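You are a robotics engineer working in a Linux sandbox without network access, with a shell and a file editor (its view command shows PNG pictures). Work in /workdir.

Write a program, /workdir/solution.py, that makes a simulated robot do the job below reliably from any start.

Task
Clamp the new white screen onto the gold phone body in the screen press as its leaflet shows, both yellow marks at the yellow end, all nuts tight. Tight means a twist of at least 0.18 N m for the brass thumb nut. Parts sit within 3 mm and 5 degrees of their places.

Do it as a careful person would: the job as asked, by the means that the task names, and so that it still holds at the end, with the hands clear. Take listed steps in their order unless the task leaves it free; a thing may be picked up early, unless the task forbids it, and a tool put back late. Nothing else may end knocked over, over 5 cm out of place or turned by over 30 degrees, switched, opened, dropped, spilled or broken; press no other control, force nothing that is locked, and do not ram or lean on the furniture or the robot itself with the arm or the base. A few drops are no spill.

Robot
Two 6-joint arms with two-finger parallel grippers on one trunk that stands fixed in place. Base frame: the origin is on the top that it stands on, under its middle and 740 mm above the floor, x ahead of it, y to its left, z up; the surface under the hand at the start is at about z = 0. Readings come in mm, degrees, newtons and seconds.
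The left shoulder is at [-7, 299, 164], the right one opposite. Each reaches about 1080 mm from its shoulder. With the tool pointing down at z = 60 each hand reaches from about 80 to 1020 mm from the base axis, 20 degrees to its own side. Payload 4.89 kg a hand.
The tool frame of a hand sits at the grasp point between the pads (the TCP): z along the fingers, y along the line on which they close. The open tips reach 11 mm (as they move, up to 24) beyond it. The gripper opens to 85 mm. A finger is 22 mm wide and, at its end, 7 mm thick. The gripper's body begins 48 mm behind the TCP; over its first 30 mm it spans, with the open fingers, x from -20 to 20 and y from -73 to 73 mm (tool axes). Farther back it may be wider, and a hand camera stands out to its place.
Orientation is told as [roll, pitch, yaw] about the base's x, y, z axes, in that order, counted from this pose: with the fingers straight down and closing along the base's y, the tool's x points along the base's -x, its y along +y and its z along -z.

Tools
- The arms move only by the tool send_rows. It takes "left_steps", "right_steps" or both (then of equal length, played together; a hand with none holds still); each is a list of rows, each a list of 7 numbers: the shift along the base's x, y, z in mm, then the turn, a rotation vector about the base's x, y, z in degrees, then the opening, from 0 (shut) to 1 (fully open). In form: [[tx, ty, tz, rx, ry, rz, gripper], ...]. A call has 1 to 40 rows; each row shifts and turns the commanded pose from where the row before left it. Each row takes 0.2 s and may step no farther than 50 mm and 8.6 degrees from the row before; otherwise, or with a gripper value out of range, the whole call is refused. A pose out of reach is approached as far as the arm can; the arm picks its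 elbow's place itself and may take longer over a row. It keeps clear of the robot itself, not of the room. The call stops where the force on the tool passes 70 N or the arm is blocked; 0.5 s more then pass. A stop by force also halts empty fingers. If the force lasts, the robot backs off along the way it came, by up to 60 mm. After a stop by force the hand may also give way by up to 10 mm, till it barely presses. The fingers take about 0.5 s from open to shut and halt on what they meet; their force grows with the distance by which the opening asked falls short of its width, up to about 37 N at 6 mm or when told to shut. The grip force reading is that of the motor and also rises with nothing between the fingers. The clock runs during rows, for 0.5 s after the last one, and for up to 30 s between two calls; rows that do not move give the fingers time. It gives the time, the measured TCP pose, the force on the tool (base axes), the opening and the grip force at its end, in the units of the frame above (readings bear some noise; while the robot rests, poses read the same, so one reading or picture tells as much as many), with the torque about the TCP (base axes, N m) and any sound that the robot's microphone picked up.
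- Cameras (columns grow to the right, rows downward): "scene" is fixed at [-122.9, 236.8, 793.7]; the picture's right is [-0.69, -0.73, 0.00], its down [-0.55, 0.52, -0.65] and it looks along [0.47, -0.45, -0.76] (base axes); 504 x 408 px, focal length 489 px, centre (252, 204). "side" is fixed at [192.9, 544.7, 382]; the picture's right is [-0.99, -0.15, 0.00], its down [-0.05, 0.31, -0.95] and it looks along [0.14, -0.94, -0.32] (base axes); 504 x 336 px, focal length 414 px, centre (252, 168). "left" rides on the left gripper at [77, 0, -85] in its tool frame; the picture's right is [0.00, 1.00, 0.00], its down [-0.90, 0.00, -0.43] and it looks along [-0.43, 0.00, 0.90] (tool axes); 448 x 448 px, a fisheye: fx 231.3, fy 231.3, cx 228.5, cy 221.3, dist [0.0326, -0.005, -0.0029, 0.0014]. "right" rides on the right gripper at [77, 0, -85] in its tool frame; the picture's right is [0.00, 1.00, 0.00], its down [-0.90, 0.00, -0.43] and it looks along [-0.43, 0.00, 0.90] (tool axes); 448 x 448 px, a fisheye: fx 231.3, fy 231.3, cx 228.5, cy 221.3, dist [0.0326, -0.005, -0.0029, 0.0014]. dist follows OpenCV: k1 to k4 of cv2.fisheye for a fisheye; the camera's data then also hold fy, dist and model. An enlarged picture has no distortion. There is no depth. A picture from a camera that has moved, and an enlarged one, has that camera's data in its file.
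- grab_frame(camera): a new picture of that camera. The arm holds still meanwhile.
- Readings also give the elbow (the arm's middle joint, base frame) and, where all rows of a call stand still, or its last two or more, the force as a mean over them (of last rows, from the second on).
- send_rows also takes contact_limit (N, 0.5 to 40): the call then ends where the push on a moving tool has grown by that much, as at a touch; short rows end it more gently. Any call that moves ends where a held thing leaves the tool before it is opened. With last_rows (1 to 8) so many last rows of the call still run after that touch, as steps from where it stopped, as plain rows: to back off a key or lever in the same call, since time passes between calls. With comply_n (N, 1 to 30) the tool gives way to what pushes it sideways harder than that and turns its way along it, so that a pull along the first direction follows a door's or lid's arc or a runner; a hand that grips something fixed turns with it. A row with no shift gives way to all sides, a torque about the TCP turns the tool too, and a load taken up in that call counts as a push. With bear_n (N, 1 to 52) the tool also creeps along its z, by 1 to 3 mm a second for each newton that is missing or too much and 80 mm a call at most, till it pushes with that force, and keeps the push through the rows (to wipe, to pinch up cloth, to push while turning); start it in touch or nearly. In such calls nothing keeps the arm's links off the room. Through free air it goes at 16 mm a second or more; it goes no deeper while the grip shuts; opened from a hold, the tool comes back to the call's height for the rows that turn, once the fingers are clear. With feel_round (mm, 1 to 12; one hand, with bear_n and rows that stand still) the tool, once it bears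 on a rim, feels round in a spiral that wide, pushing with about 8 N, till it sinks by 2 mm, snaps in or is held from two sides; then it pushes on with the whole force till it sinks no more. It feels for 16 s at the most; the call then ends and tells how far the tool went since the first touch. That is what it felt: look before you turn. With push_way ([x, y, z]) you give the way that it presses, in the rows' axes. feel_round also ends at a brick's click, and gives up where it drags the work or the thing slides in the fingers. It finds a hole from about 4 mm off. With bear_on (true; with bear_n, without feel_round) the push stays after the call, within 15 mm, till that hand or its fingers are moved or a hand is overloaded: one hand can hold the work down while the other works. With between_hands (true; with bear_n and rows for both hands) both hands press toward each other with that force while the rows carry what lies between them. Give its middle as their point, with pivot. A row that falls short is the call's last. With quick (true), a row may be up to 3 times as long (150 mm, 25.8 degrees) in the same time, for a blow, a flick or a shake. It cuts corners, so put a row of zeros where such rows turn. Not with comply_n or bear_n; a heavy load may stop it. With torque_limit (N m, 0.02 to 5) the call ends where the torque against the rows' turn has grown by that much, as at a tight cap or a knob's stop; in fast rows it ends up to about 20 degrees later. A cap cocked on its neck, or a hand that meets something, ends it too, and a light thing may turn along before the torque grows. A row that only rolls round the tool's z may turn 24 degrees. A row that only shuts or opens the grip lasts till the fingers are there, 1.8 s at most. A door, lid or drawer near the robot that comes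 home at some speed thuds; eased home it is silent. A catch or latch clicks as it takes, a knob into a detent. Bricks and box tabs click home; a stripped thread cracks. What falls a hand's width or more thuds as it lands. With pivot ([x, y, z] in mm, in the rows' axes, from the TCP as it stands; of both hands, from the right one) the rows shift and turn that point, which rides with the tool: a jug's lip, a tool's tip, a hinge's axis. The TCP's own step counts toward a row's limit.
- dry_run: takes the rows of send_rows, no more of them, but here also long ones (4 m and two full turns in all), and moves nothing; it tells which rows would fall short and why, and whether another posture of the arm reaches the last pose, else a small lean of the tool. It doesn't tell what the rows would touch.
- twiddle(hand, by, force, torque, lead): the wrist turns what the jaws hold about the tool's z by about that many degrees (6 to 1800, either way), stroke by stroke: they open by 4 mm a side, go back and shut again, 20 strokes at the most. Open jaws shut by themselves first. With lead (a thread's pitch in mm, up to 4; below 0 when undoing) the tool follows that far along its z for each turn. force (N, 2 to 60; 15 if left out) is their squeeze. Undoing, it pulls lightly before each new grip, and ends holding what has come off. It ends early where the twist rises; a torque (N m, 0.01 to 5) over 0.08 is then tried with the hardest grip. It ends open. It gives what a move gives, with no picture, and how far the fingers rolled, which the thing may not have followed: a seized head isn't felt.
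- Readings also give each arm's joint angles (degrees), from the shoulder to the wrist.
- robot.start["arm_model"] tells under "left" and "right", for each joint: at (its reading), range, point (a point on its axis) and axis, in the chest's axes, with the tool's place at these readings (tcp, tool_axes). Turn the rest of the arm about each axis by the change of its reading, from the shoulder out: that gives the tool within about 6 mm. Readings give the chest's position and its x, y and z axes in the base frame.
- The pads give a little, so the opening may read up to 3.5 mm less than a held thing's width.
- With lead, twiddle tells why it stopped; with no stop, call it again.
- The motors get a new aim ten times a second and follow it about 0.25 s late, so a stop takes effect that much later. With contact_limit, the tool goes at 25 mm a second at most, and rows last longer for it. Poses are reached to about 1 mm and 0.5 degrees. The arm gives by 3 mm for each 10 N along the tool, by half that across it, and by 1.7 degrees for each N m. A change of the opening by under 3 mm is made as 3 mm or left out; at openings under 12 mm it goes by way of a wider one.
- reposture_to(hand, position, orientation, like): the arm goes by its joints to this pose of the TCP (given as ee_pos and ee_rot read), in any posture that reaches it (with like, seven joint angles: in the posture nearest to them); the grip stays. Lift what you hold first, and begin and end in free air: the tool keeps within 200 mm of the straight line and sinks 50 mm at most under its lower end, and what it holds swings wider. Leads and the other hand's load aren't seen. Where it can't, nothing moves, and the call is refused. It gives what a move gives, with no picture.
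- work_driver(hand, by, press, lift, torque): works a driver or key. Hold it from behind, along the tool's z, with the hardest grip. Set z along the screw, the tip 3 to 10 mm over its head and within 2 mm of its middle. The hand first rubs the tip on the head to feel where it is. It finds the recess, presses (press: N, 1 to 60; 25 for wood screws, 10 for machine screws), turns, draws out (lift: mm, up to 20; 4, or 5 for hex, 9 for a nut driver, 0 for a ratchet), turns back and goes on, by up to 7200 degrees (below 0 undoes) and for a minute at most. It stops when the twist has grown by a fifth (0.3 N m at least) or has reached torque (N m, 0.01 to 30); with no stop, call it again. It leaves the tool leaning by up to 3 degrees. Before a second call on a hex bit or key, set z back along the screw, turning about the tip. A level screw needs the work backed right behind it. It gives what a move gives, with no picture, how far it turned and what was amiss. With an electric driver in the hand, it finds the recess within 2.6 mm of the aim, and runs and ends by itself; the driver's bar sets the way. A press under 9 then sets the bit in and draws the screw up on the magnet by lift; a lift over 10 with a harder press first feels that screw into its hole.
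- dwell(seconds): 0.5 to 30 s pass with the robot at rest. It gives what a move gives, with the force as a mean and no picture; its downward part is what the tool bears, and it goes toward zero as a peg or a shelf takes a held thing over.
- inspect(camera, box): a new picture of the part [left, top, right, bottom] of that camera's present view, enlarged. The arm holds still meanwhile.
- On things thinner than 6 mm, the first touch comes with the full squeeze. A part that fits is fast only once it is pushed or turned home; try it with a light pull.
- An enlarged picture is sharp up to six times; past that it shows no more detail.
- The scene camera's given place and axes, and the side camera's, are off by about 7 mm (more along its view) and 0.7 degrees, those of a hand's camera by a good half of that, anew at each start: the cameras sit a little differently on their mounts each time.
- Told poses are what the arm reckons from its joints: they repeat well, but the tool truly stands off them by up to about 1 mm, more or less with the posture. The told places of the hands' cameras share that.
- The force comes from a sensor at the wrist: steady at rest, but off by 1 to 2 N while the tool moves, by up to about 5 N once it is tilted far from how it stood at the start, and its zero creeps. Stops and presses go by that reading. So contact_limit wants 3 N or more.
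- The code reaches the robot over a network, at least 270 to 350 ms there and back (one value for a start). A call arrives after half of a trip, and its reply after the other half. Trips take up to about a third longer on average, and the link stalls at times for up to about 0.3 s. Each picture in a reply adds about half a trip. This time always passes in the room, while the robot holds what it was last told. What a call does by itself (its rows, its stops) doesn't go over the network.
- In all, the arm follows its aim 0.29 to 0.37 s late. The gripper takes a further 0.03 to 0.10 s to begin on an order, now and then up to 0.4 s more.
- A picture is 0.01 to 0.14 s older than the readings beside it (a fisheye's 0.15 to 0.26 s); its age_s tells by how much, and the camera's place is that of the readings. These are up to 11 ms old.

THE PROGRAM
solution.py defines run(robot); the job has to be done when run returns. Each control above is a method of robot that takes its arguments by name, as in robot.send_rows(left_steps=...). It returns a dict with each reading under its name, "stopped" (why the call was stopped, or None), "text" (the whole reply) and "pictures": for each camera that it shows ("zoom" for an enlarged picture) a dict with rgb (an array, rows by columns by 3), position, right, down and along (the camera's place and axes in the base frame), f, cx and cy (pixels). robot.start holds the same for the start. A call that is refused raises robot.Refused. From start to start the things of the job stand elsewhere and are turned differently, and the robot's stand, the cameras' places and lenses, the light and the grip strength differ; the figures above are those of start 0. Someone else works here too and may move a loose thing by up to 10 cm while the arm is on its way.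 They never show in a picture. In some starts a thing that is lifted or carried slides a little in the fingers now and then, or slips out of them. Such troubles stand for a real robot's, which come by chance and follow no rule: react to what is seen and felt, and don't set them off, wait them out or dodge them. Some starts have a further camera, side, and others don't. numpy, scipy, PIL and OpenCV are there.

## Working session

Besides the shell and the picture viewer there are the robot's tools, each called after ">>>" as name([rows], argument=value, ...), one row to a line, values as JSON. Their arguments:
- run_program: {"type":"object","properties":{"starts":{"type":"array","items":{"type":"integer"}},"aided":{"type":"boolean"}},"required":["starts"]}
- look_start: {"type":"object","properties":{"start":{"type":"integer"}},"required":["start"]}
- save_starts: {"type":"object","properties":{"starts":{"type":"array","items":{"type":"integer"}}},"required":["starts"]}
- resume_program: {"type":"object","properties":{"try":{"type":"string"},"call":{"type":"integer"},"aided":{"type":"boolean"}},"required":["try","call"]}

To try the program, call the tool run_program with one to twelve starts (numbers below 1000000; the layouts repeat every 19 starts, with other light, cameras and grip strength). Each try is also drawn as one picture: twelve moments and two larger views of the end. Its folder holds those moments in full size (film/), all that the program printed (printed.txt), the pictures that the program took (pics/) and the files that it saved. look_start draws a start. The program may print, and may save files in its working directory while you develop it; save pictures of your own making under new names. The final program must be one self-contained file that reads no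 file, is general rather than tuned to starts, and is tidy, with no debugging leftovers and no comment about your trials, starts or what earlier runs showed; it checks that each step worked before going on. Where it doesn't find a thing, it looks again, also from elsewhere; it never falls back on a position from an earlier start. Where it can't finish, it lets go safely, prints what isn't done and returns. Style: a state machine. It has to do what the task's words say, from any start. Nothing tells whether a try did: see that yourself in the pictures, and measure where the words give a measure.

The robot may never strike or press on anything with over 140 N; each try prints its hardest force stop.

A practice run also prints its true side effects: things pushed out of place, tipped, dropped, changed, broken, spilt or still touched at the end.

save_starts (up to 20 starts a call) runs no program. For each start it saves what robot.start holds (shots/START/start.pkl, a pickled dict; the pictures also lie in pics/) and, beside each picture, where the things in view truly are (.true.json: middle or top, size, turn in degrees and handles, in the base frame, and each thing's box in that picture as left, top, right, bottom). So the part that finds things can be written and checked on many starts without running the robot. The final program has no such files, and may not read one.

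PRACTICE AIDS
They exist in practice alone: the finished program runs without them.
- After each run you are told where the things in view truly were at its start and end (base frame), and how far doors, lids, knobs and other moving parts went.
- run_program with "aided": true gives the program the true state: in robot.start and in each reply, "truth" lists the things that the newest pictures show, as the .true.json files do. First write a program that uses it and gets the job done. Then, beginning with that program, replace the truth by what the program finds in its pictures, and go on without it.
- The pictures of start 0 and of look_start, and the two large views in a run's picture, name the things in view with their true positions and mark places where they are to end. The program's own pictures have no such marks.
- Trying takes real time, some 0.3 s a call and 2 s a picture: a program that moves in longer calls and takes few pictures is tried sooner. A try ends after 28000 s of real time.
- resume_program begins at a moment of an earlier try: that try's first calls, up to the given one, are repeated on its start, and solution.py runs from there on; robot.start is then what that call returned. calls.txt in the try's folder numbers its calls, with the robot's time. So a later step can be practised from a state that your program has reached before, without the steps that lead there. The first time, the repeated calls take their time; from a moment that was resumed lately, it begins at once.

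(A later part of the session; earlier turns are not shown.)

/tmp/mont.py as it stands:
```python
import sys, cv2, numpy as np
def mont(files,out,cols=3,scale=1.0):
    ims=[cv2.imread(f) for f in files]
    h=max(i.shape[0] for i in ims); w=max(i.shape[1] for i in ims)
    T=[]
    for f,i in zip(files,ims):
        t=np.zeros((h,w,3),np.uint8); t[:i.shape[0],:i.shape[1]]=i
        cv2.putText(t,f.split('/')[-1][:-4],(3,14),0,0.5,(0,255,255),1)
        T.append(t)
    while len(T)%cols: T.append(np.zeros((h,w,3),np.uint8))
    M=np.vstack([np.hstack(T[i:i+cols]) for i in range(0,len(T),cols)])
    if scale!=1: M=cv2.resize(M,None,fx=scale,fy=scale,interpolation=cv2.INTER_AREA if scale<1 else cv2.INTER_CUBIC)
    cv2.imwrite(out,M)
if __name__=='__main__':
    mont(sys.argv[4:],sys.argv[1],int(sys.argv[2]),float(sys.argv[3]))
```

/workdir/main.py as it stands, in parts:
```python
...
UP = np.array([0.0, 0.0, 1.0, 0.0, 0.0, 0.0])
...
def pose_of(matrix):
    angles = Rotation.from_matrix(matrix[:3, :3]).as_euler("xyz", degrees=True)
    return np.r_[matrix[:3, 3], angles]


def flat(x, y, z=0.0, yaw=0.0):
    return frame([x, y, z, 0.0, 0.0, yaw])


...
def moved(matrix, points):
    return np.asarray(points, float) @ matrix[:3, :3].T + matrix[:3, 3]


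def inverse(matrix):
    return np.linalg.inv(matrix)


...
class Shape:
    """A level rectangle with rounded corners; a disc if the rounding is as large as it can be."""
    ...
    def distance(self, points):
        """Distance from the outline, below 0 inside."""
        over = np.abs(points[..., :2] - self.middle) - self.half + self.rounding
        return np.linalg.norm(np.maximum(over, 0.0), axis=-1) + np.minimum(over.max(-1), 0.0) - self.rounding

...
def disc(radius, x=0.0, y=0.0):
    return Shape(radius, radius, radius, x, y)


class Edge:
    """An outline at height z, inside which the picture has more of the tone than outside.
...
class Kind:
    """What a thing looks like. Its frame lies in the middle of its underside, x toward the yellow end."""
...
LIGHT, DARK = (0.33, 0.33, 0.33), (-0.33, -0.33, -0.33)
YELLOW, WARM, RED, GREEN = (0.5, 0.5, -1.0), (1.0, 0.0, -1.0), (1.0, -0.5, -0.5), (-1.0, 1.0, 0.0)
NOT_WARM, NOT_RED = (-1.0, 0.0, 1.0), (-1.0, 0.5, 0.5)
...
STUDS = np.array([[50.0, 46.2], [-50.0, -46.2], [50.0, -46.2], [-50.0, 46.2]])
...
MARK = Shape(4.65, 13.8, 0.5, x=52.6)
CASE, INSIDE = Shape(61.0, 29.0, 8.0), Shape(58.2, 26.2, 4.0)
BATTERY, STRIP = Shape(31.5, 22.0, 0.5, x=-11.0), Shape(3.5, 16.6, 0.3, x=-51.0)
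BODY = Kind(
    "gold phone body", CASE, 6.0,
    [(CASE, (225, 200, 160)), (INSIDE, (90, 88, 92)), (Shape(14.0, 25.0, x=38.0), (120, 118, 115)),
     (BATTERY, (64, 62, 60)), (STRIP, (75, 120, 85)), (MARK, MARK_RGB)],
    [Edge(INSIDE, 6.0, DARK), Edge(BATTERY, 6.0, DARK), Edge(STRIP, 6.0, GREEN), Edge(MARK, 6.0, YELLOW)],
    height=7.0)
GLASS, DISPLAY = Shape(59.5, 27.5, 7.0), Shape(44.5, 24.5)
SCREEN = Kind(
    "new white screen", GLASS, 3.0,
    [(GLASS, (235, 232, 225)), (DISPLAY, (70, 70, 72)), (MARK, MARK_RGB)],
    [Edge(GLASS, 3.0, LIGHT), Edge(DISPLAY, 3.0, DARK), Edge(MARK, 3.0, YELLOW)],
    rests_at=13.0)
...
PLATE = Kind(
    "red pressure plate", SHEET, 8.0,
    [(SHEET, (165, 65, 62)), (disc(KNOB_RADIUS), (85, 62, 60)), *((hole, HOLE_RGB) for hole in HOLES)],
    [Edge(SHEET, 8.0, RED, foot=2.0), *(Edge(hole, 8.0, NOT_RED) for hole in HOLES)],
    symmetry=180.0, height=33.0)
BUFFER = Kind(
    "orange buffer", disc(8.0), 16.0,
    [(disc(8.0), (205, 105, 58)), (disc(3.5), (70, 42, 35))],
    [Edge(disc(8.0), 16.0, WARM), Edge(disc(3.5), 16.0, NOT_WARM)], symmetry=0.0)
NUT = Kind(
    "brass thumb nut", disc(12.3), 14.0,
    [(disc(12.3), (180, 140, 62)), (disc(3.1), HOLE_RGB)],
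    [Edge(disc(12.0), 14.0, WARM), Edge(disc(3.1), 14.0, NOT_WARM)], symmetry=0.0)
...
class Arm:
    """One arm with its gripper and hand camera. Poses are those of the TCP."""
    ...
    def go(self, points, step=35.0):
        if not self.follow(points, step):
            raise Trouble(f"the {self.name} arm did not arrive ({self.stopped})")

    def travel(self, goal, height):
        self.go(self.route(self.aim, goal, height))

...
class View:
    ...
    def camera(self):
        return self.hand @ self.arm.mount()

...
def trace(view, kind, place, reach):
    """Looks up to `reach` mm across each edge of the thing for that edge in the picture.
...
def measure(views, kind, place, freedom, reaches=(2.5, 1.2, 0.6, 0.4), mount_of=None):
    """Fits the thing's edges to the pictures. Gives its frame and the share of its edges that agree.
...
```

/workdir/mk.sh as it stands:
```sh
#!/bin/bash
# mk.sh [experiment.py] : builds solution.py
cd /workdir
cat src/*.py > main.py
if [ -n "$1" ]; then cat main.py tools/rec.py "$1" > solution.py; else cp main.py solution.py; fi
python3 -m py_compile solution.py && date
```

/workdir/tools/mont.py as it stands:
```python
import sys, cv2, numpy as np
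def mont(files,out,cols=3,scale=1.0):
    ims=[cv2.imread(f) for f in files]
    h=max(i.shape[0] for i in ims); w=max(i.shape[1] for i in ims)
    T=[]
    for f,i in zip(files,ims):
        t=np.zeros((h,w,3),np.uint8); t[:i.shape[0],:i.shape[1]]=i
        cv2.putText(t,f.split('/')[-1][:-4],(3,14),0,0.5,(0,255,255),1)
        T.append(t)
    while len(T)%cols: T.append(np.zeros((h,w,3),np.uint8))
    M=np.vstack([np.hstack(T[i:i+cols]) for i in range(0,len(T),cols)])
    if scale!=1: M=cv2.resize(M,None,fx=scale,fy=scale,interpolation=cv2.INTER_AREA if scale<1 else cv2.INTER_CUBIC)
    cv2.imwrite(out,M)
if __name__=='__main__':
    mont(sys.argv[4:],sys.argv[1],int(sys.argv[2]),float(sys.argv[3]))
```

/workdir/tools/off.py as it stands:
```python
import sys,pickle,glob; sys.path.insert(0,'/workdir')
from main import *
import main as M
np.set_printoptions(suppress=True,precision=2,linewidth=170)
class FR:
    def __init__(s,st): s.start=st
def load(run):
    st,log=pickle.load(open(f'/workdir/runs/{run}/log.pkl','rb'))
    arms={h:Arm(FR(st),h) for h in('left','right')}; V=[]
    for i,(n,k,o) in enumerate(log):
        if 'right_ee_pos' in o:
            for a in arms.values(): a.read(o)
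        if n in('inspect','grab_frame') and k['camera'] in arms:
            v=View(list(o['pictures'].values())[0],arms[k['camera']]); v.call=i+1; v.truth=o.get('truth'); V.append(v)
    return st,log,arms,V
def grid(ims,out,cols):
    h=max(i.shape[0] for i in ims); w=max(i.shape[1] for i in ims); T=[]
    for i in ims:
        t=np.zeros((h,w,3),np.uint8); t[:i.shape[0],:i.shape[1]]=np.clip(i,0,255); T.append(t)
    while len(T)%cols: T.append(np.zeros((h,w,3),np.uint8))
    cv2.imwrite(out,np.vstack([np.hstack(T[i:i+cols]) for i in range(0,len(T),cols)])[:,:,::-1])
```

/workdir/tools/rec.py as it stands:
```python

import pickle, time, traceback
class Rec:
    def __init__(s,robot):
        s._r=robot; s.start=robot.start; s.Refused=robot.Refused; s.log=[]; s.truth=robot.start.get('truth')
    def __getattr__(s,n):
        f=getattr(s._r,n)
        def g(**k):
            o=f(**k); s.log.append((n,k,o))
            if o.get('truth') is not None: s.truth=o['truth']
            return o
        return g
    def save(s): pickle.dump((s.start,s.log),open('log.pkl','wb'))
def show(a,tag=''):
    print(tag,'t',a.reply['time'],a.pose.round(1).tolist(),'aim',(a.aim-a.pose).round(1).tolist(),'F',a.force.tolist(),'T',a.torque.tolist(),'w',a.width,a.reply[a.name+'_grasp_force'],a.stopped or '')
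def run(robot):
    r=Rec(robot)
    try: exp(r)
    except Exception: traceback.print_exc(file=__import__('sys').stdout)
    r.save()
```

View /workdir/pics/m.png

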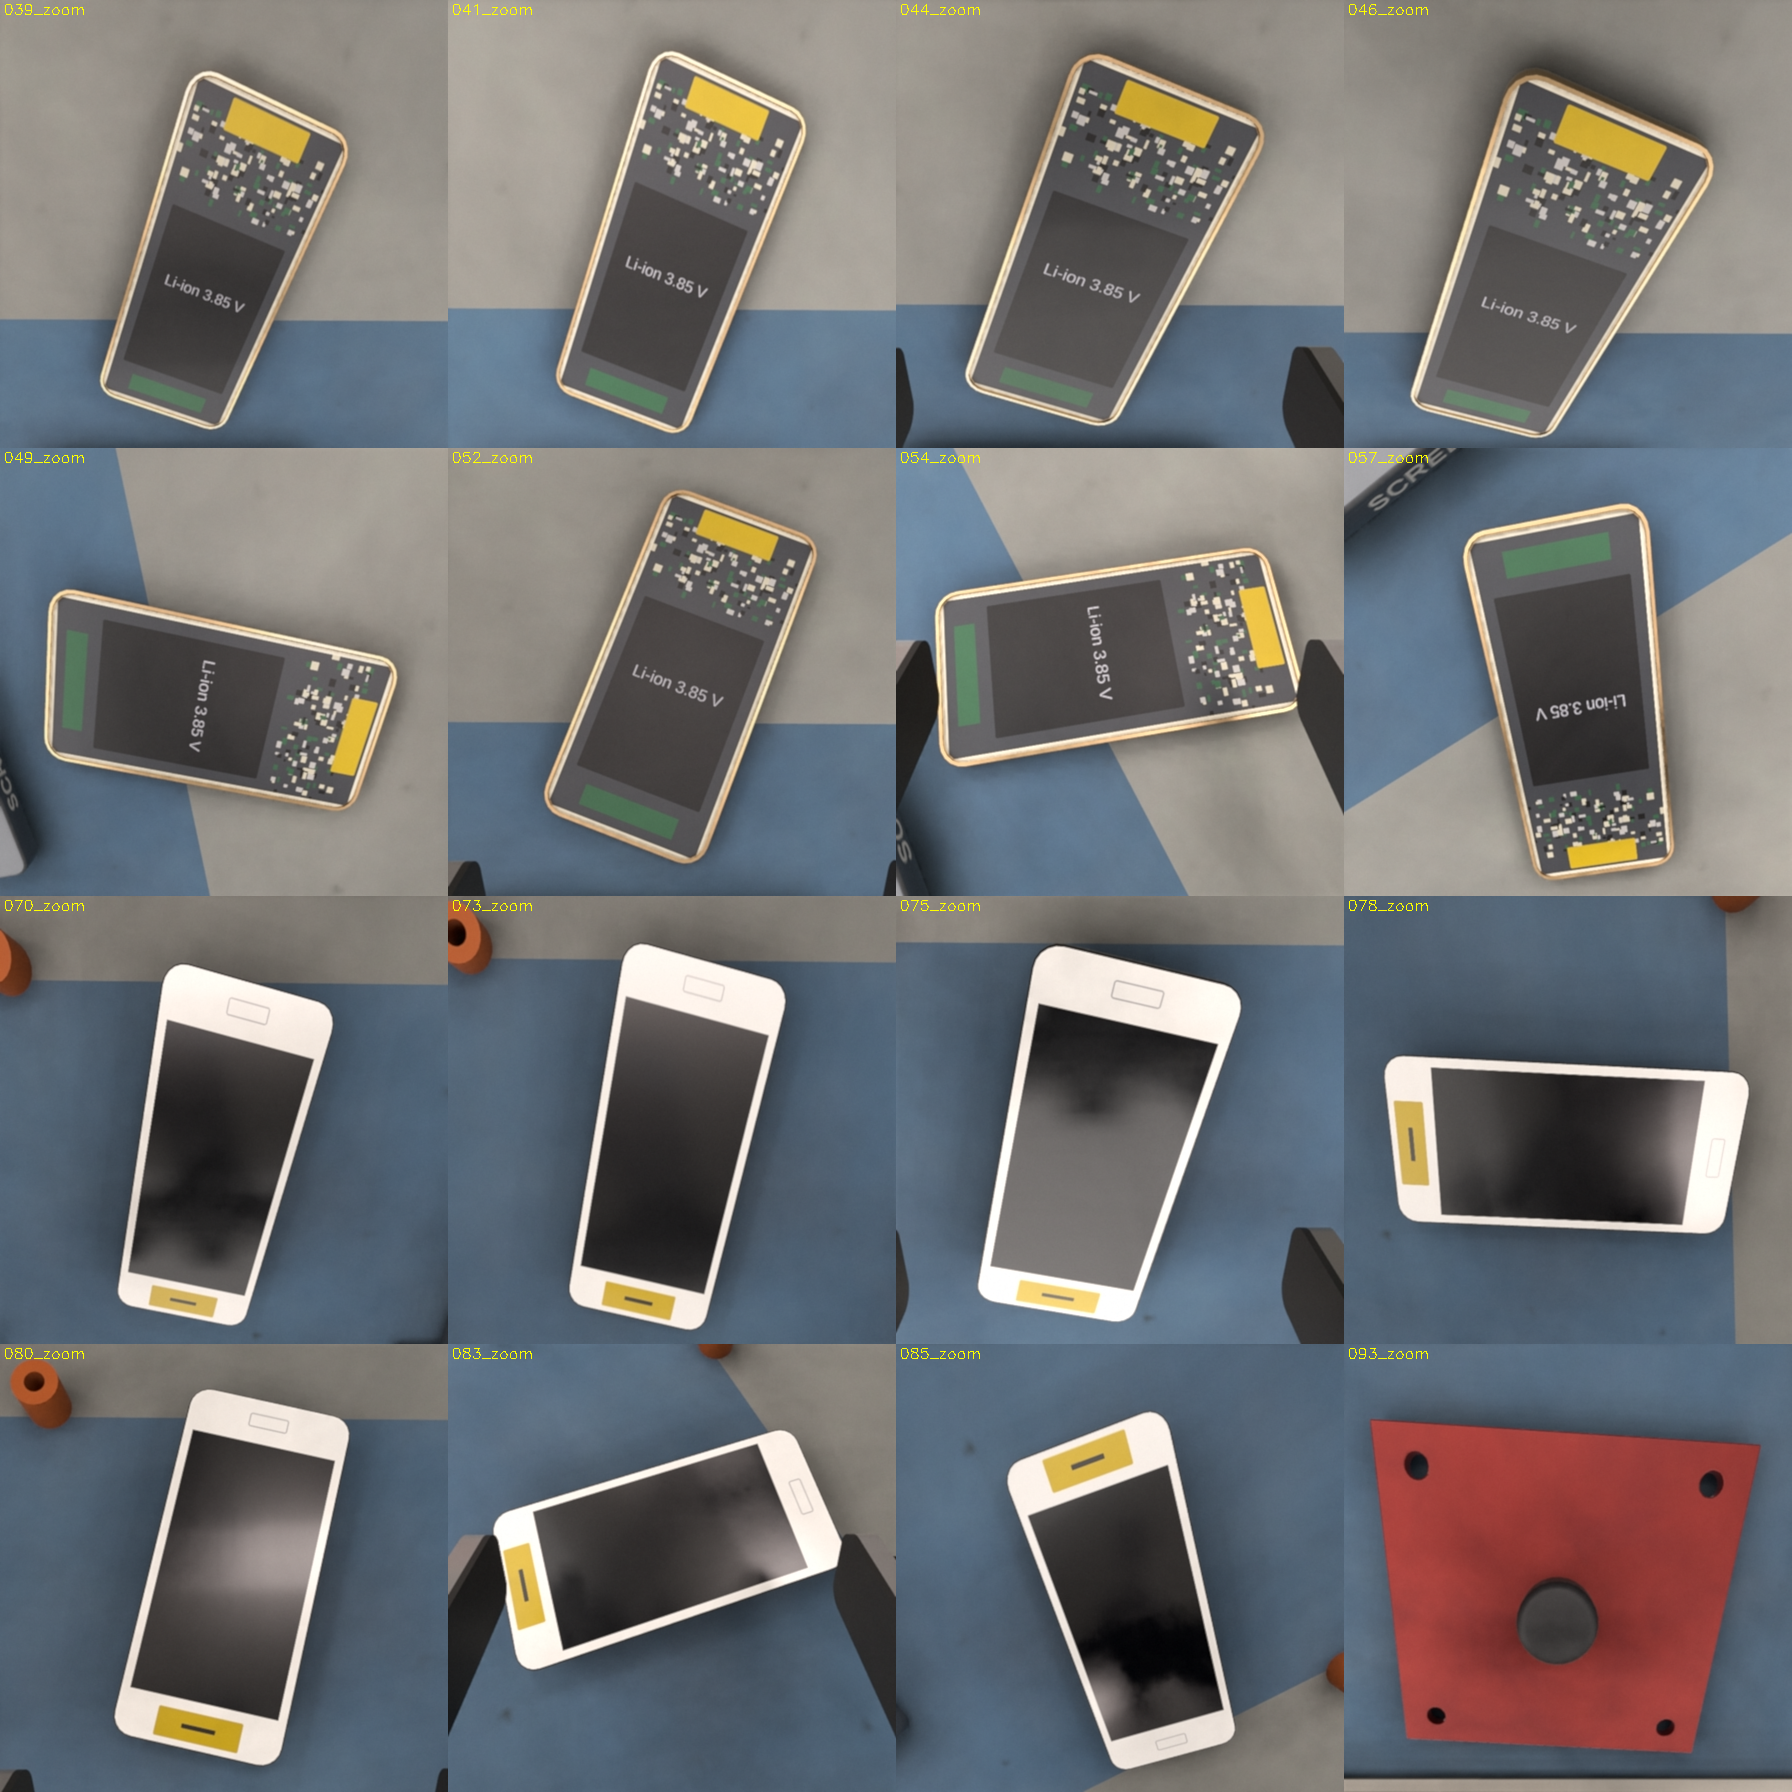

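```bash
cd /workdir && python3 tools/mont.py pics/m.png 4 1 $(ls runs/009_start0/pics/*zoom.png | tail -14)
```

```text
(no output)
```

View /workdir/pics/m.png

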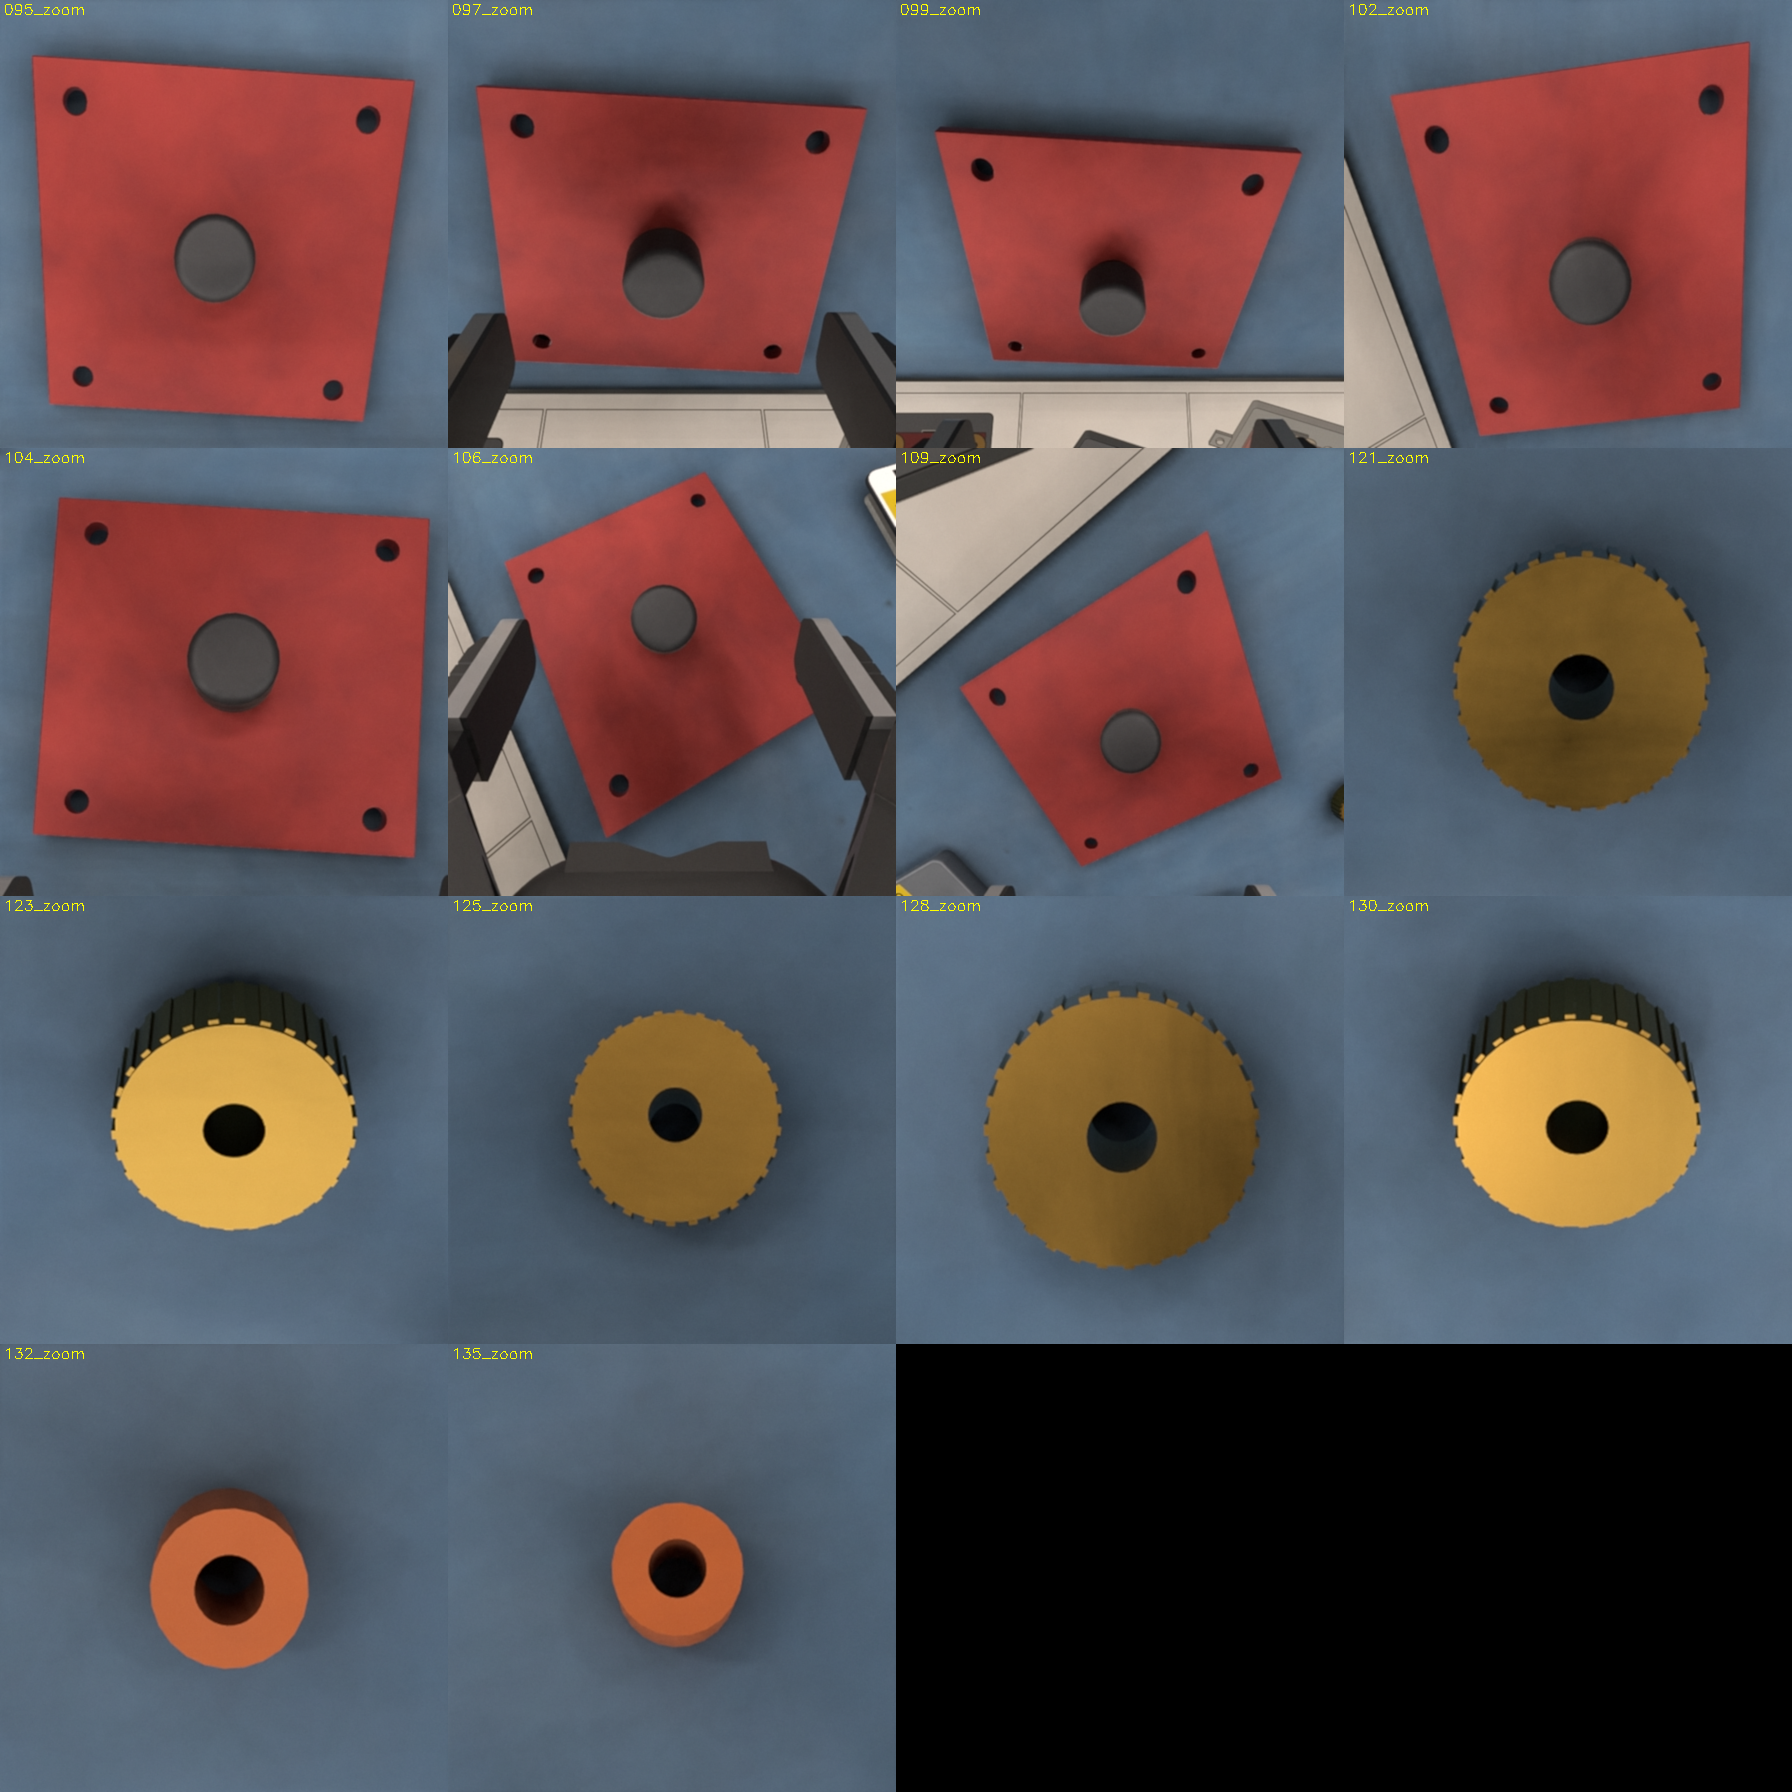

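```bash
cd /workdir && cat > tools/dims.py <<'E'
from off import *
def back(v,pix,P,z):
    C=inverse(P)@v.camera(); L=v.lens
    d=np.c_[(pix-[L['cx']-.5,L['cy']-.5])/L['f'],np.ones(len(pix))]@C[:3,:3].T
    return C[:3,3]+d*((z-C[2,3])/d[:,2])[:,None]
def fit_edge(Z,P,make,p,tone,reach=(1.5,.8,.5),top_only=False):
    p=np.array(p,float)
    for r in reach:
        sh,z=make(p); k=Kind('x',sh,z,[],[Edge(sh,z,tone)]); T=[]
        for v in Z:
            t=trace(v,k,P,r); keep=np.ones(len(t[0]),bool)
            if top_only and len(t[0]):
                eye=moved(inverse(P),v.camera()[:3,3]); q=t[0]+0.05*(eye-t[0])/np.linalg.norm(eye-t[0],axis=1)[:,None]
                keep=(sh.distance(q)<sh.distance(t[0]))==(top_only>0)
            T.append(t[1][keep])
        def res(p):
            sh,z=make(p); return np.concatenate([sh.distance(back(v,t,P,z)) for v,t in zip(Z,T) if len(t)])
        f=least_squares(res,p,loss='cauchy',f_scale=.15); p=f.x
    return p.round(2),len(f.fun),np.median(abs(res(p))).round(3)
E
cat > /tmp/d.py <<'E'
import sys; sys.path.insert(0,'/workdir/tools')
from dims import *
st,log,arms,V=load('009_start0'); R=arms['right']; R.mount_error=np.array([-2.38,-3.26,6.65,0.14,0.18,0.17])
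G=[V[:8],V[8:15],V[15:23],V[23:28],V[28:]]
box=lambda r:(lambda p:(Shape(p[0],p[1],r,x=p[2],y=p[3]),p[4]))
dsk=lambda p:(disc(p[0],p[1],p[2]),p[3])
P,s=measure(G[0],BODY,flat(184,-25,0,159),[5,5,0,0,0,5]); print('body',pose_of(P),s)
for n,sh,tone in (('inside',INSIDE,DARK),('bat',BATTERY,DARK),('strip',STRIP,GREEN),('mark',MARK,YELLOW),('case',CASE,WARM),('caseL',CASE,LIGHT)):
    print(n,fit_edge(G[0],P,box(sh.rounding),[*sh.half,*sh.middle,6],tone))
P,s=measure(G[1],SCREEN,flat(262,-216,13,-12),[5,5,0,0,0,5]); print('screen',pose_of(P),s)
for n,sh,tone in (('glass',GLASS,LIGHT),('disp',DISPLAY,DARK),('mark',MARK,YELLOW)):
    print(n,fit_edge(G[1],P,box(sh.rounding),[*sh.half,*sh.middle,3],tone))
P,s=measure(G[2],PLATE,flat(445,-241,0,87),[5,5,0,0,0,5]); print('plate',pose_of(P),s)
print('sheet',fit_edge(G[2],P,box(0),[64,58,0,0,8],RED,top_only=1))
for st_ in STUDS: print('hole',fit_edge(G[2],P,dsk,[4,*st_,8],NOT_RED))
print('knob',fit_edge(G[2],P,dsk,[11,0,0,33],NOT_RED,(3,2,1,.5),top_only=1))
P,s=measure(G[3],NUT,flat(348,-336,0,0),[5,5,0,0,0,0]); print('nut',pose_of(P),s)
print(fit_edge(G[3],P,dsk,[12,0,0,14],WARM),fit_edge(G[3],P,dsk,[3.1,0,0,14],NOT_WARM))
P,s=measure(G[4],BUFFER,flat(301,-443,0,0),[5,5,0,0,0,0]); print('buf',pose_of(P),s)
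print(fit_edge(G[4],P,dsk,[8,0,0,16],WARM),fit_edge(G[4],P,dsk,[3.5,0,0,16],NOT_WARM))
E
python3 /tmp/d.py
```

```text
body [184.93 -24.82   0.     0.     0.   159.06] 0.5994513031550068
inside (array([58.42, 26.35,  0.35,  0.12,  6.34]), 981, np.float64(0.136))
bat (array([ 31.79,  22.29, -11.01,   0.13,   6.41]), 704, np.float64(0.115))
strip (array([  3.62,  16.78, -51.14,   0.15,   6.35]), 272, np.float64(0.113))
mark (array([ 4.81, 13.97, 53.01,  0.08,  6.5 ]), 240, np.float64(0.121))
case (array([61.22, 29.24,  0.33,  0.14,  7.35]), 943, np.float64(0.127))
caseL (array([61.13, 29.09,  0.37,  0.18,  7.62]), 921, np.float64(0.126))
screen [ 262.63 -216.39   13.      0.      0.    -12.62] 0.7520706791827719
glass (array([59.38, 27.3 ,  0.07,  0.12,  2.85]), 811, np.float64(0.092))
disp (array([44.2 , 24.31,  0.08,  0.1 ,  2.91]), 784, np.float64(0.08))
mark (array([ 4.7 , 13.78, 52.59,  0.04,  2.98]), 202, np.float64(0.047))
plate [ 445.36 -241.61    0.      0.      0.     86.8 ] 0.5804042179261862
sheet (array([63.87, 57.92,  0.1 ,  0.14,  9.03]), 1428, np.float64(0.077))
hole (array([ 3.87, 50.  , 46.16,  9.14]), 168, np.float64(0.088))
hole (array([  3.86, -49.94, -45.87,   8.98]), 192, np.float64(0.108))
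hole (array([  3.84,  50.07, -45.88,   9.06]), 192, np.float64(0.084))
hole (array([  3.92, -50.  ,  46.12,   8.89]), 192, np.float64(0.1))
knob (array([13.76, -0.02,  0.17, 31.22]), 327, np.float64(0.092))
nut [ 348.2  -335.76    0.      0.      0.      0.  ] 0.23333333333333334
(array([12.88,  0.05, -0.09, 13.62]), 297, np.float64(0.183)) (array([ 3.3 ,  0.08, -0.12, 13.45]), 120, np.float64(0.105))
buf [ 301.39 -443.14    0.      0.      0.      0.  ] 0.9523809523809523
(array([ 8.04,  0.02,  0.02, 15.82]), 115, np.float64(0.084)) (array([ 3.5 ,  0.  ,  0.06, 16.05]), 48, np.float64(0.089))
```

```bash
cd /workdir && grep -h -i "posture" runs/*/printed.txt | cut -c1-420 | sed 's/[0-9.-]\+/N/g' | sort | uniq -c | sort -rn | head -12; python3 - <<'E'
import json,glob,numpy as np
for s in range(19):
    T={}
    for f in glob.glob(f'/workdir/shots/{s}/pics/*.true.json'):
        for t in json.load(open(f))['things']: T[(t['name'],tuple(t['centre']))]=t
    out=[]
    for n in('gold phone body','new white screen','red pressure plate'):
        for (k,c),t in T.items():
            if k==n:
                d=np.array(c[:2])-[60,-420]; a=(t['yaw']+90-np.degrees(np.arctan2(d[1],d[0]))+90)%180-90
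                out.append(f"{n.split()[-1]}({c[0]:.0f},{c[1]:.0f}) r{np.hypot(*d):.0f} a{a:.0f}")
    sm=sorted(int(np.hypot(c[0]-60,c[1]+420)) for (k,c) in T if k in('orange buffer',))
    sn=sorted(int(np.hypot(c[0]-60,c[1]+420)) for (k,c) in T if k in('brass thumb nut',))
    print(s,*out,'B',sm,'N',sn)
E
```

```text
      4 [N, N, N] N right hand would fall short: row N, N (row N: the arm would meet the robot's body; short by N mm and N degrees; no clear posture reaches the last pose from here)
      3 [N, N, N] N right hand would fall short: row N, N (row N: the arm would meet the robot's body; short by N mm and N degrees; another posture of the arm reaches the last pose)
      2 [N, N, N] N right hand would fall short: row N, N (row N: joint N at its end (N is at the shoulder); short by N mm and N degrees; no clear posture reaches the last pose from here)
      2 [N, N, N] N right hand would fall short: row N (row N: the arm would meet the robot's body; short by N mm and N degrees; no clear posture reaches the last pose from here; it does with the tool turned by [N, N, N] degrees about the base axes)
      1 [N, N, N] N right hand would fall short: row N, N (row N: the arm would meet the robot's body; short by N mm and N degrees; no clear posture reaches the last pose from here; it does with the tool turned by [N, N, N] degrees about the base axes)
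      1 [N, N, N] N right hand would fall short: row N, N (row N: joint N at its end (N is at the shoulder); short by N mm and N degrees; no clear posture reaches the last pose from here; it does with the tool turned by [N, N, N] degrees about the base axes)
      1 [N, N, N] N right hand would fall short: row N, N (row N: joint N at its end (N is at the shoulder); short by N mm and N degrees; another posture of the arm reaches the last pose)
0 body(184,-25) r414 a86 screen(262,-216) r287 a-57 plate(445,-241) r425 a62 B [168, 193, 242, 439] N [226, 300, 311, 368]
1 body(200,-84) r364 a-86 screen(259,-292) r237 a-32 plate(436,-238) r418 a58 B [143, 339, 345, 466] N [189, 263, 320, 402]
2 body(142,-171) r262 a16 screen(249,-267) r243 a-38 plate(447,-181) r455 a58 B [187, 361, 372, 412] N [160, 212, 309, 396]
3 body(151,-71) r361 a89 screen(296,-270) r280 a-32 plate(439,-228) r425 a73 B [191, 197, 309, 359] N [255, 285, 392, 417]
4 body(275,-165) r334 a-61 screen(236,-282) r224 a-26 plate(451,-220) r439 a63 B [106, 348, 371, 502] N [249, 309, 383, 422]
5 body(157,-81) r353 a23 screen(214,-200) r269 a-59 plate(390,-161) r420 a52 B [232, 368, 384, 403] N [188, 235, 238, 309]
6 body(166,-231) r217 a66 screen(226,-428) r166 a34 plate(445,-410) r385 a-88 B [191, 285, 327, 453] N [221, 295, 327, 411]
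7 body(144,-122) r310 a-53 screen(287,-222) r301 a-45 plate(433,-224) r421 a64 B [111, 207, 254, 282] N [193, 202, 313, 417]
8 body(203,-275) r204 a-56 screen(229,-363) r178 a-21 plate(394,-309) r352 a74 B [289, 300, 304, 330] N [156, 222, 247, 340]
9 body(249,-109) r364 a-79 screen(239,-222) r267 a-54 plate(395,-175) r415 a54 B [115, 117, 198, 313] N [244, 261, 330, 383]
10 body(150,-98) r334 a-51 screen(189,-213) r244 a-49 plate(451,-220) r439 a63 B [245, 426, 456, 501] N [277, 318, 334, 377]
11 body(198,-97) r351 a-64 screen(307,-269) r289 a-27 plate(451,-220) r439 a63 B [171, 232, 288, 357] N [204, 251, 311, 397]
12 body(198,-87) r360 a62 screen(176,-255) r202 a-18 plate(205,-444) r147 a-6 B [290, 313, 398, 416] N [257, 276, 340, 355]
13 body(176,-95) r345 a85 screen(296,-270) r280 a-32 plate(441,-171) r455 a62 B [158, 285, 325, 345] N [266, 286, 324, 395]
14 body(200,-13) r430 a79 screen(303,-222) r313 a-38 plate(104,-185) r239 a20 B [212, 369, 422, 503] N [295, 334, 384, 394]
15 body(275,-146) r348 a-50 screen(292,-241) r293 a-16 plate(447,-182) r454 a57 B [129, 131, 198, 443] N [262, 277, 361, 399]
16 body(245,-163) r317 a88 screen(212,-288) r201 a-33 plate(442,-218) r432 a68 B [125, 157, 355, 406] N [261, 273, 309, 340]
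17 body(303,-164) r353 a-56 screen(311,-273) r291 a-41 plate(451,-220) r439 a63 B [129, 261, 363, 396] N [166, 202, 242, 392]
18 body(217,-165) r299 a-63 screen(268,-282) r250 a-20 plate(434,-217) r426 a66 B [110, 173, 359, 444] N [212, 284, 316, 348]
```

```bash
cd /workdir && grep -H -i "posture" runs/*/printed.txt | sed 's/right hand would fall short//; s/the arm would meet the robot.s body/BODY/; s/runs.//; s/.printed.txt//' | cut -c1-230
```

```text
004_start0:[165, -400, 10] 0 : row 2, 3 (row 2: BODY; short by 70.0 mm and 0.0 degrees; no clear posture reaches the last pose from here)
004_start0:[165, -400, 10] 180 : row 2, 3 (row 2: joint 6 at its end (1 is at the shoulder); short by 68.0 mm and 31.0 degrees; no clear posture reaches the last pose from here)
004_start0:[76, -611, 10] 0 : row 2, 3 (row 2: BODY; short by 292.0 mm and 0.0 degrees; another posture of the arm reaches the last pose)
004_start0:[76, -611, 10] 180 : row 2, 3 (row 2: BODY; short by 308.0 mm and 90.0 degrees; another posture of the arm reaches the last pose)
004_start0:[153, -273, 10] 0 : row 3 (row 3: BODY; short by 152.0 mm and 0.0 degrees; no clear posture reaches the last pose from here; it does with the tool turned by [-11.0, -11.0, 0.0] degrees about the base axes)
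004_start0:[153, -273, 10] 180 : row 3 (row 3: BODY; short by 136.0 mm and 0.0 degrees; no clear posture reaches the last pose from here; it does with the tool turned by [-11.0, -11.0, 0.0] degrees about the base axes)
004_start0:[137, -341, 10] 0 : row 2, 3 (row 2: BODY; short by 45.0 mm and 0.0 degrees; no clear posture reaches the last pose from here)
004_start0:[137, -341, 10] 180 : row 2, 3 (row 2: joint 6 at its end (1 is at the shoulder); short by 39.0 mm and 19.0 degrees; no clear posture reaches the last pose from here)
004_start0:[99, -297, 10] 0 : row 2, 3 (row 2: BODY; short by 23.0 mm and 0.0 degrees; no clear posture reaches the last pose from here)
004_start0:[99, -297, 10] 180 : row 2, 3 (row 2: BODY; short by 31.0 mm and 16.0 degrees; no clear posture reaches the last pose from here)
004_start0:[219, -440, 10] 0 : row 2, 3 (row 2: BODY; short by 55.0 mm and 0.0 degrees; no clear posture reaches the last pose from here; it does with the tool turned by [0.0, 30.0, 0.0] degrees about the base axes)
004_start0:[219, -440, 10] 180 : row 2, 3 (row 2: joint 6 at its end (1 is at the shoulder); short by 75.0 mm and 34.0 degrees; no clear posture reaches the last pose from here; it does with the tool turned by [-11.0, 11.0, 0.0] d
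004_start0:[247, -448, 10] 0 : row 2, 3 (row 2: BODY; short by 39.0 mm and 0.0 degrees; another posture of the arm reaches the last pose)
004_start0:[247, -448, 10] 180 : row 2, 3 (row 2: joint 6 at its end (1 is at the shoulder); short by 73.0 mm and 33.0 degrees; another posture of the arm reaches the last pose)
```

```bash
cd /workdir && cat > /tmp/e.py <<'E'
def exp(robot):
    L,R=Arm(robot,'left'),Arm(robot,'right')
    print(robot.start['arm_model']['right']['range'])
    L.travel(np.array([400,430,380,0,0,0.]),380)
    g0=np.array([357,-40,100,0,0,0.]); R.travel(g0,300)
    for ax in (0,1,2):
        for sg in (1,-1):
            for i in range(14):
                R.go([R.aim+sg*0.2*np.eye(6)[ax]])
    rng=np.random.default_rng(0)
    for mode in ('xyz1','xyz.5','abs'):
      for k in range(6):
        goal=g0+np.r_[rng.uniform(-50,50,2),0,0,0,rng.uniform(-30,30)]; R.travel(goal,120); out=[]
        for i in range(6):
            e=goal-R.pose; out.append(e[:3].round(1).tolist()); e[3:]=0
            if mode=='xyz1': R.go([R.aim+e])
            if mode=='xyz.5': R.go([R.aim+.5*e])
            if mode=='abs': R.go([goal+2*UP,goal+e*.5],step=0.7)
        print(mode,*out)
        R.go([goal])
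E
./mk.sh /tmp/e.py
```

```text
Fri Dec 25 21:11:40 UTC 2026
```

>>> run_program(starts=[0], aided=true)

```text
start 0: the program ran to its end; ended at 387 s after 230 calls; force stops 0; side effects: none; picture: runs/010_start0/film.png
truly, at the start (base frame, mm): gold phone body middle [184.0, -25.0, 4.0], turned 69.0 degrees; new white screen middle [262.0, -216.0, 15.0], turned -102.0 degrees; red pressure plate middle [445.0, -241.0, 17.0], turned -3.0 degrees; orange buffer middle [113.0, -260.0, 8.0], turned 50.0 degrees; orange buffer middle [301.0, -443.0, 8.0], turned -139.0 degrees; orange buffer middle [499.0, -448.0, 8.0], turned -133.0 degrees; orange buffer middle [198.0, -284.0, 8.0], turned -59.0 degrees; brass thumb nut middle [275.0, -348.0, 7.0], turned 87.0 degrees; brass thumb nut middle [371.0, -421.0, 7.0], turned 67.0 degrees; brass thumb nut middle [348.0, -336.0, 7.0], turned 21.0 degrees; brass thumb nut middle [427.0, -385.0, 7.0], turned -118.0 degrees; screen press leaflet middle [619.0, -195.0, 133.0], turned -90.0 degrees; folded orange t-shirt middle [270.0, -712.0, 29.0], turned -89.0 degrees; folded orange t-shirt middle [277.0, -709.0, 9.0], turned -91.0 degrees; rear housing middle [356.0, 220.0, 14.0], turned -90.0 degrees; bar phone leaflet middle [620.0, 365.0, 133.0], turned -90.0 degrees
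truly, at the end (base frame, mm): gold phone body middle [184.0, -25.0, 4.0], turned 69.0 degrees; new white screen middle [262.0, -216.0, 15.0], turned -102.0 degrees; red pressure plate middle [445.0, -241.0, 17.0], turned -3.0 degrees; orange buffer middle [113.0, -260.0, 8.0], turned 50.0 degrees; orange buffer middle [301.0, -443.0, 8.0], turned -139.0 degrees; orange buffer middle [499.0, -448.0, 8.0], turned -133.0 degrees; orange buffer middle [198.0, -284.0, 8.0], turned -59.0 degrees; brass thumb nut middle [275.0, -348.0, 7.0], turned 87.0 degrees; brass thumb nut middle [371.0, -421.0, 7.0], turned 67.0 degrees; brass thumb nut middle [348.0, -336.0, 7.0], turned 21.0 degrees; brass thumb nut middle [427.0, -385.0, 7.0], turned -118.0 degrees; rear housing middle [356.0, 220.0, 14.0], turned -90.0 degrees; screen rest middle [262.0, -216.0, 7.0], turned -102.0 degrees; screen press leaflet middle [619.0, -195.0, 133.0], turned -90.0 degrees; steel inner frame middle [416.0, 345.0, 4.0], turned -90.0 degrees; bar phone leaflet middle [620.0, 365.0, 133.0], turned -90.0 degrees
[[-170.0, 170.0], [-95.0, 112.0], [0.0, 0.0], [2.0, 164.0], [-66.0, 273.0], [-170.0, 170.0], [-175.0, 175.0]]
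xyz1 [1.1, 0.1, -0.4] [-0.3, 0.1, 0.6] [-0.4, -0.1, -0.2] [-0.4, -0.1, -0.1] [0.2, 0.9, -0.2] [0.5, -0.6, -0.4]
xyz1 [1.1, 0.1, -0.2] [-0.3, 0.2, -0.1] [0.5, -0.8, -0.1] [-0.3, 0.1, 0.0] [-0.3, 0.0, 0.0] [0.4, 0.9, -0.2]
xyz1 [0.7, 0.1, -0.7] [0.1, -0.6, 0.5] [0.2, 0.9, -0.4] [-0.7, -0.2, 0.9] [0.7, 0.2, -0.1] [0.1, -0.8, -0.3]
xyz1 [0.4, 0.6, -0.1] [-0.2, -0.3, -0.1] [-0.2, -0.2, -0.1] [0.5, 0.6, 0.0] [0.0, -0.1, 0.2] [0.0, -0.1, 0.2]
xyz1 [0.4, -0.0, -0.5] [-0.2, 0.5, 0.5] [0.5, -0.6, -0.5] [-0.4, 0.5, 0.6] [0.5, -0.2, -0.4] [-0.5, 0.6, 0.5]
xyz1 [0.4, 0.6, -0.4] [-0.0, -0.1, 0.4] [-0.1, -0.2, -0.4] [-0.0, -0.3, 0.5] [-0.2, -0.2, -0.6] [0.5, 0.5, 0.5]
xyz.5 [0.3, 0.4, 0.1] [0.2, 0.4, 0.0] [0.2, 0.4, 0.0] [-0.4, -0.2, 0.1] [-0.4, -0.2, 0.1] [0.1, 0.4, 0.1]
xyz.5 [-0.1, 0.1, 0.1] [0.0, 0.1, 0.0] [0.0, 0.1, 0.0] [0.0, 0.1, 0.0] [0.0, 0.1, 0.0] [0.0, 0.1, 0.0]
xyz.5 [0.2, 0.5, -0.3] [0.2, 0.5, -0.3] [-0.6, -0.5, 0.7] [0.0, 0.2, 0.1] [0.0, 0.2, 0.1] [0.0, 0.2, 0.1]
xyz.5 [-0.2, 0.4, 0.2] [-0.2, 0.5, 0.1] [0.6, -0.1, -0.1] [0.6, -0.1, -0.1] [0.1, 0.7, 0.0] [-0.7, -0.3, 0.1]
xyz.5 [-0.1, 0.4, -0.1] [0.0, 0.4, -0.2] [0.0, 0.4, -0.2] [0.0, 0.4, -0.2] [0.7, -0.4, 1.0] [-0.6, -0.4, 0.3]
xyz.5 [0.3, 0.1, -0.1] [0.3, 0.2, -0.1] [-0.4, -0.4, 0.0] [0.2, 0.3, 0.2] [0.2, 0.3, 0.2] [-0.4, -0.4, 0.1]
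abs [0.1, 0.6, 0.4] [0.2, 0.4, -0.4] [-0.7, -0.3, 0.4] [0.3, 0.2, -0.5] [0.3, 0.5, 0.4] [0.3, 0.4, -0.3]
abs [0.8, 0.2, -0.2] [-0.3, 0.3, 0.0] [1.3, 0.5, -0.1] [-1.0, -0.5, -0.3] [0.3, 1.1, -0.9] [0.7, -0.3, 0.0]
abs [0.2, 0.4, 0.2] [0.1, 0.4, -0.7] [0.1, 0.3, 0.3] [0.1, 0.4, -1.0] [0.2, 0.3, 0.1] [0.2, 0.4, -0.1]
abs [0.6, 0.2, -0.4] [-0.1, -0.4, 0.0] [0.4, 0.1, -0.2] [0.0, 0.8, -0.2] [0.5, 0.2, -0.1] [0.6, 0.2, -0.2]
abs [0.5, 0.4, -0.5] [0.4, 0.5, -0.4] [-0.1, -0.2, -0.1] [0.0, -0.1, -0.2] [0.1, -0.1, -0.8] [0.2, -0.1, -0.4]
abs [0.5, 0.7, -0.5] [-0.1, -0.2, -0.4] [0.0, -0.1, -0.6] [0.1, 0.0, -0.4] [0.3, 0.0, -0.5] [0.4, 0.1, -0.4]
```

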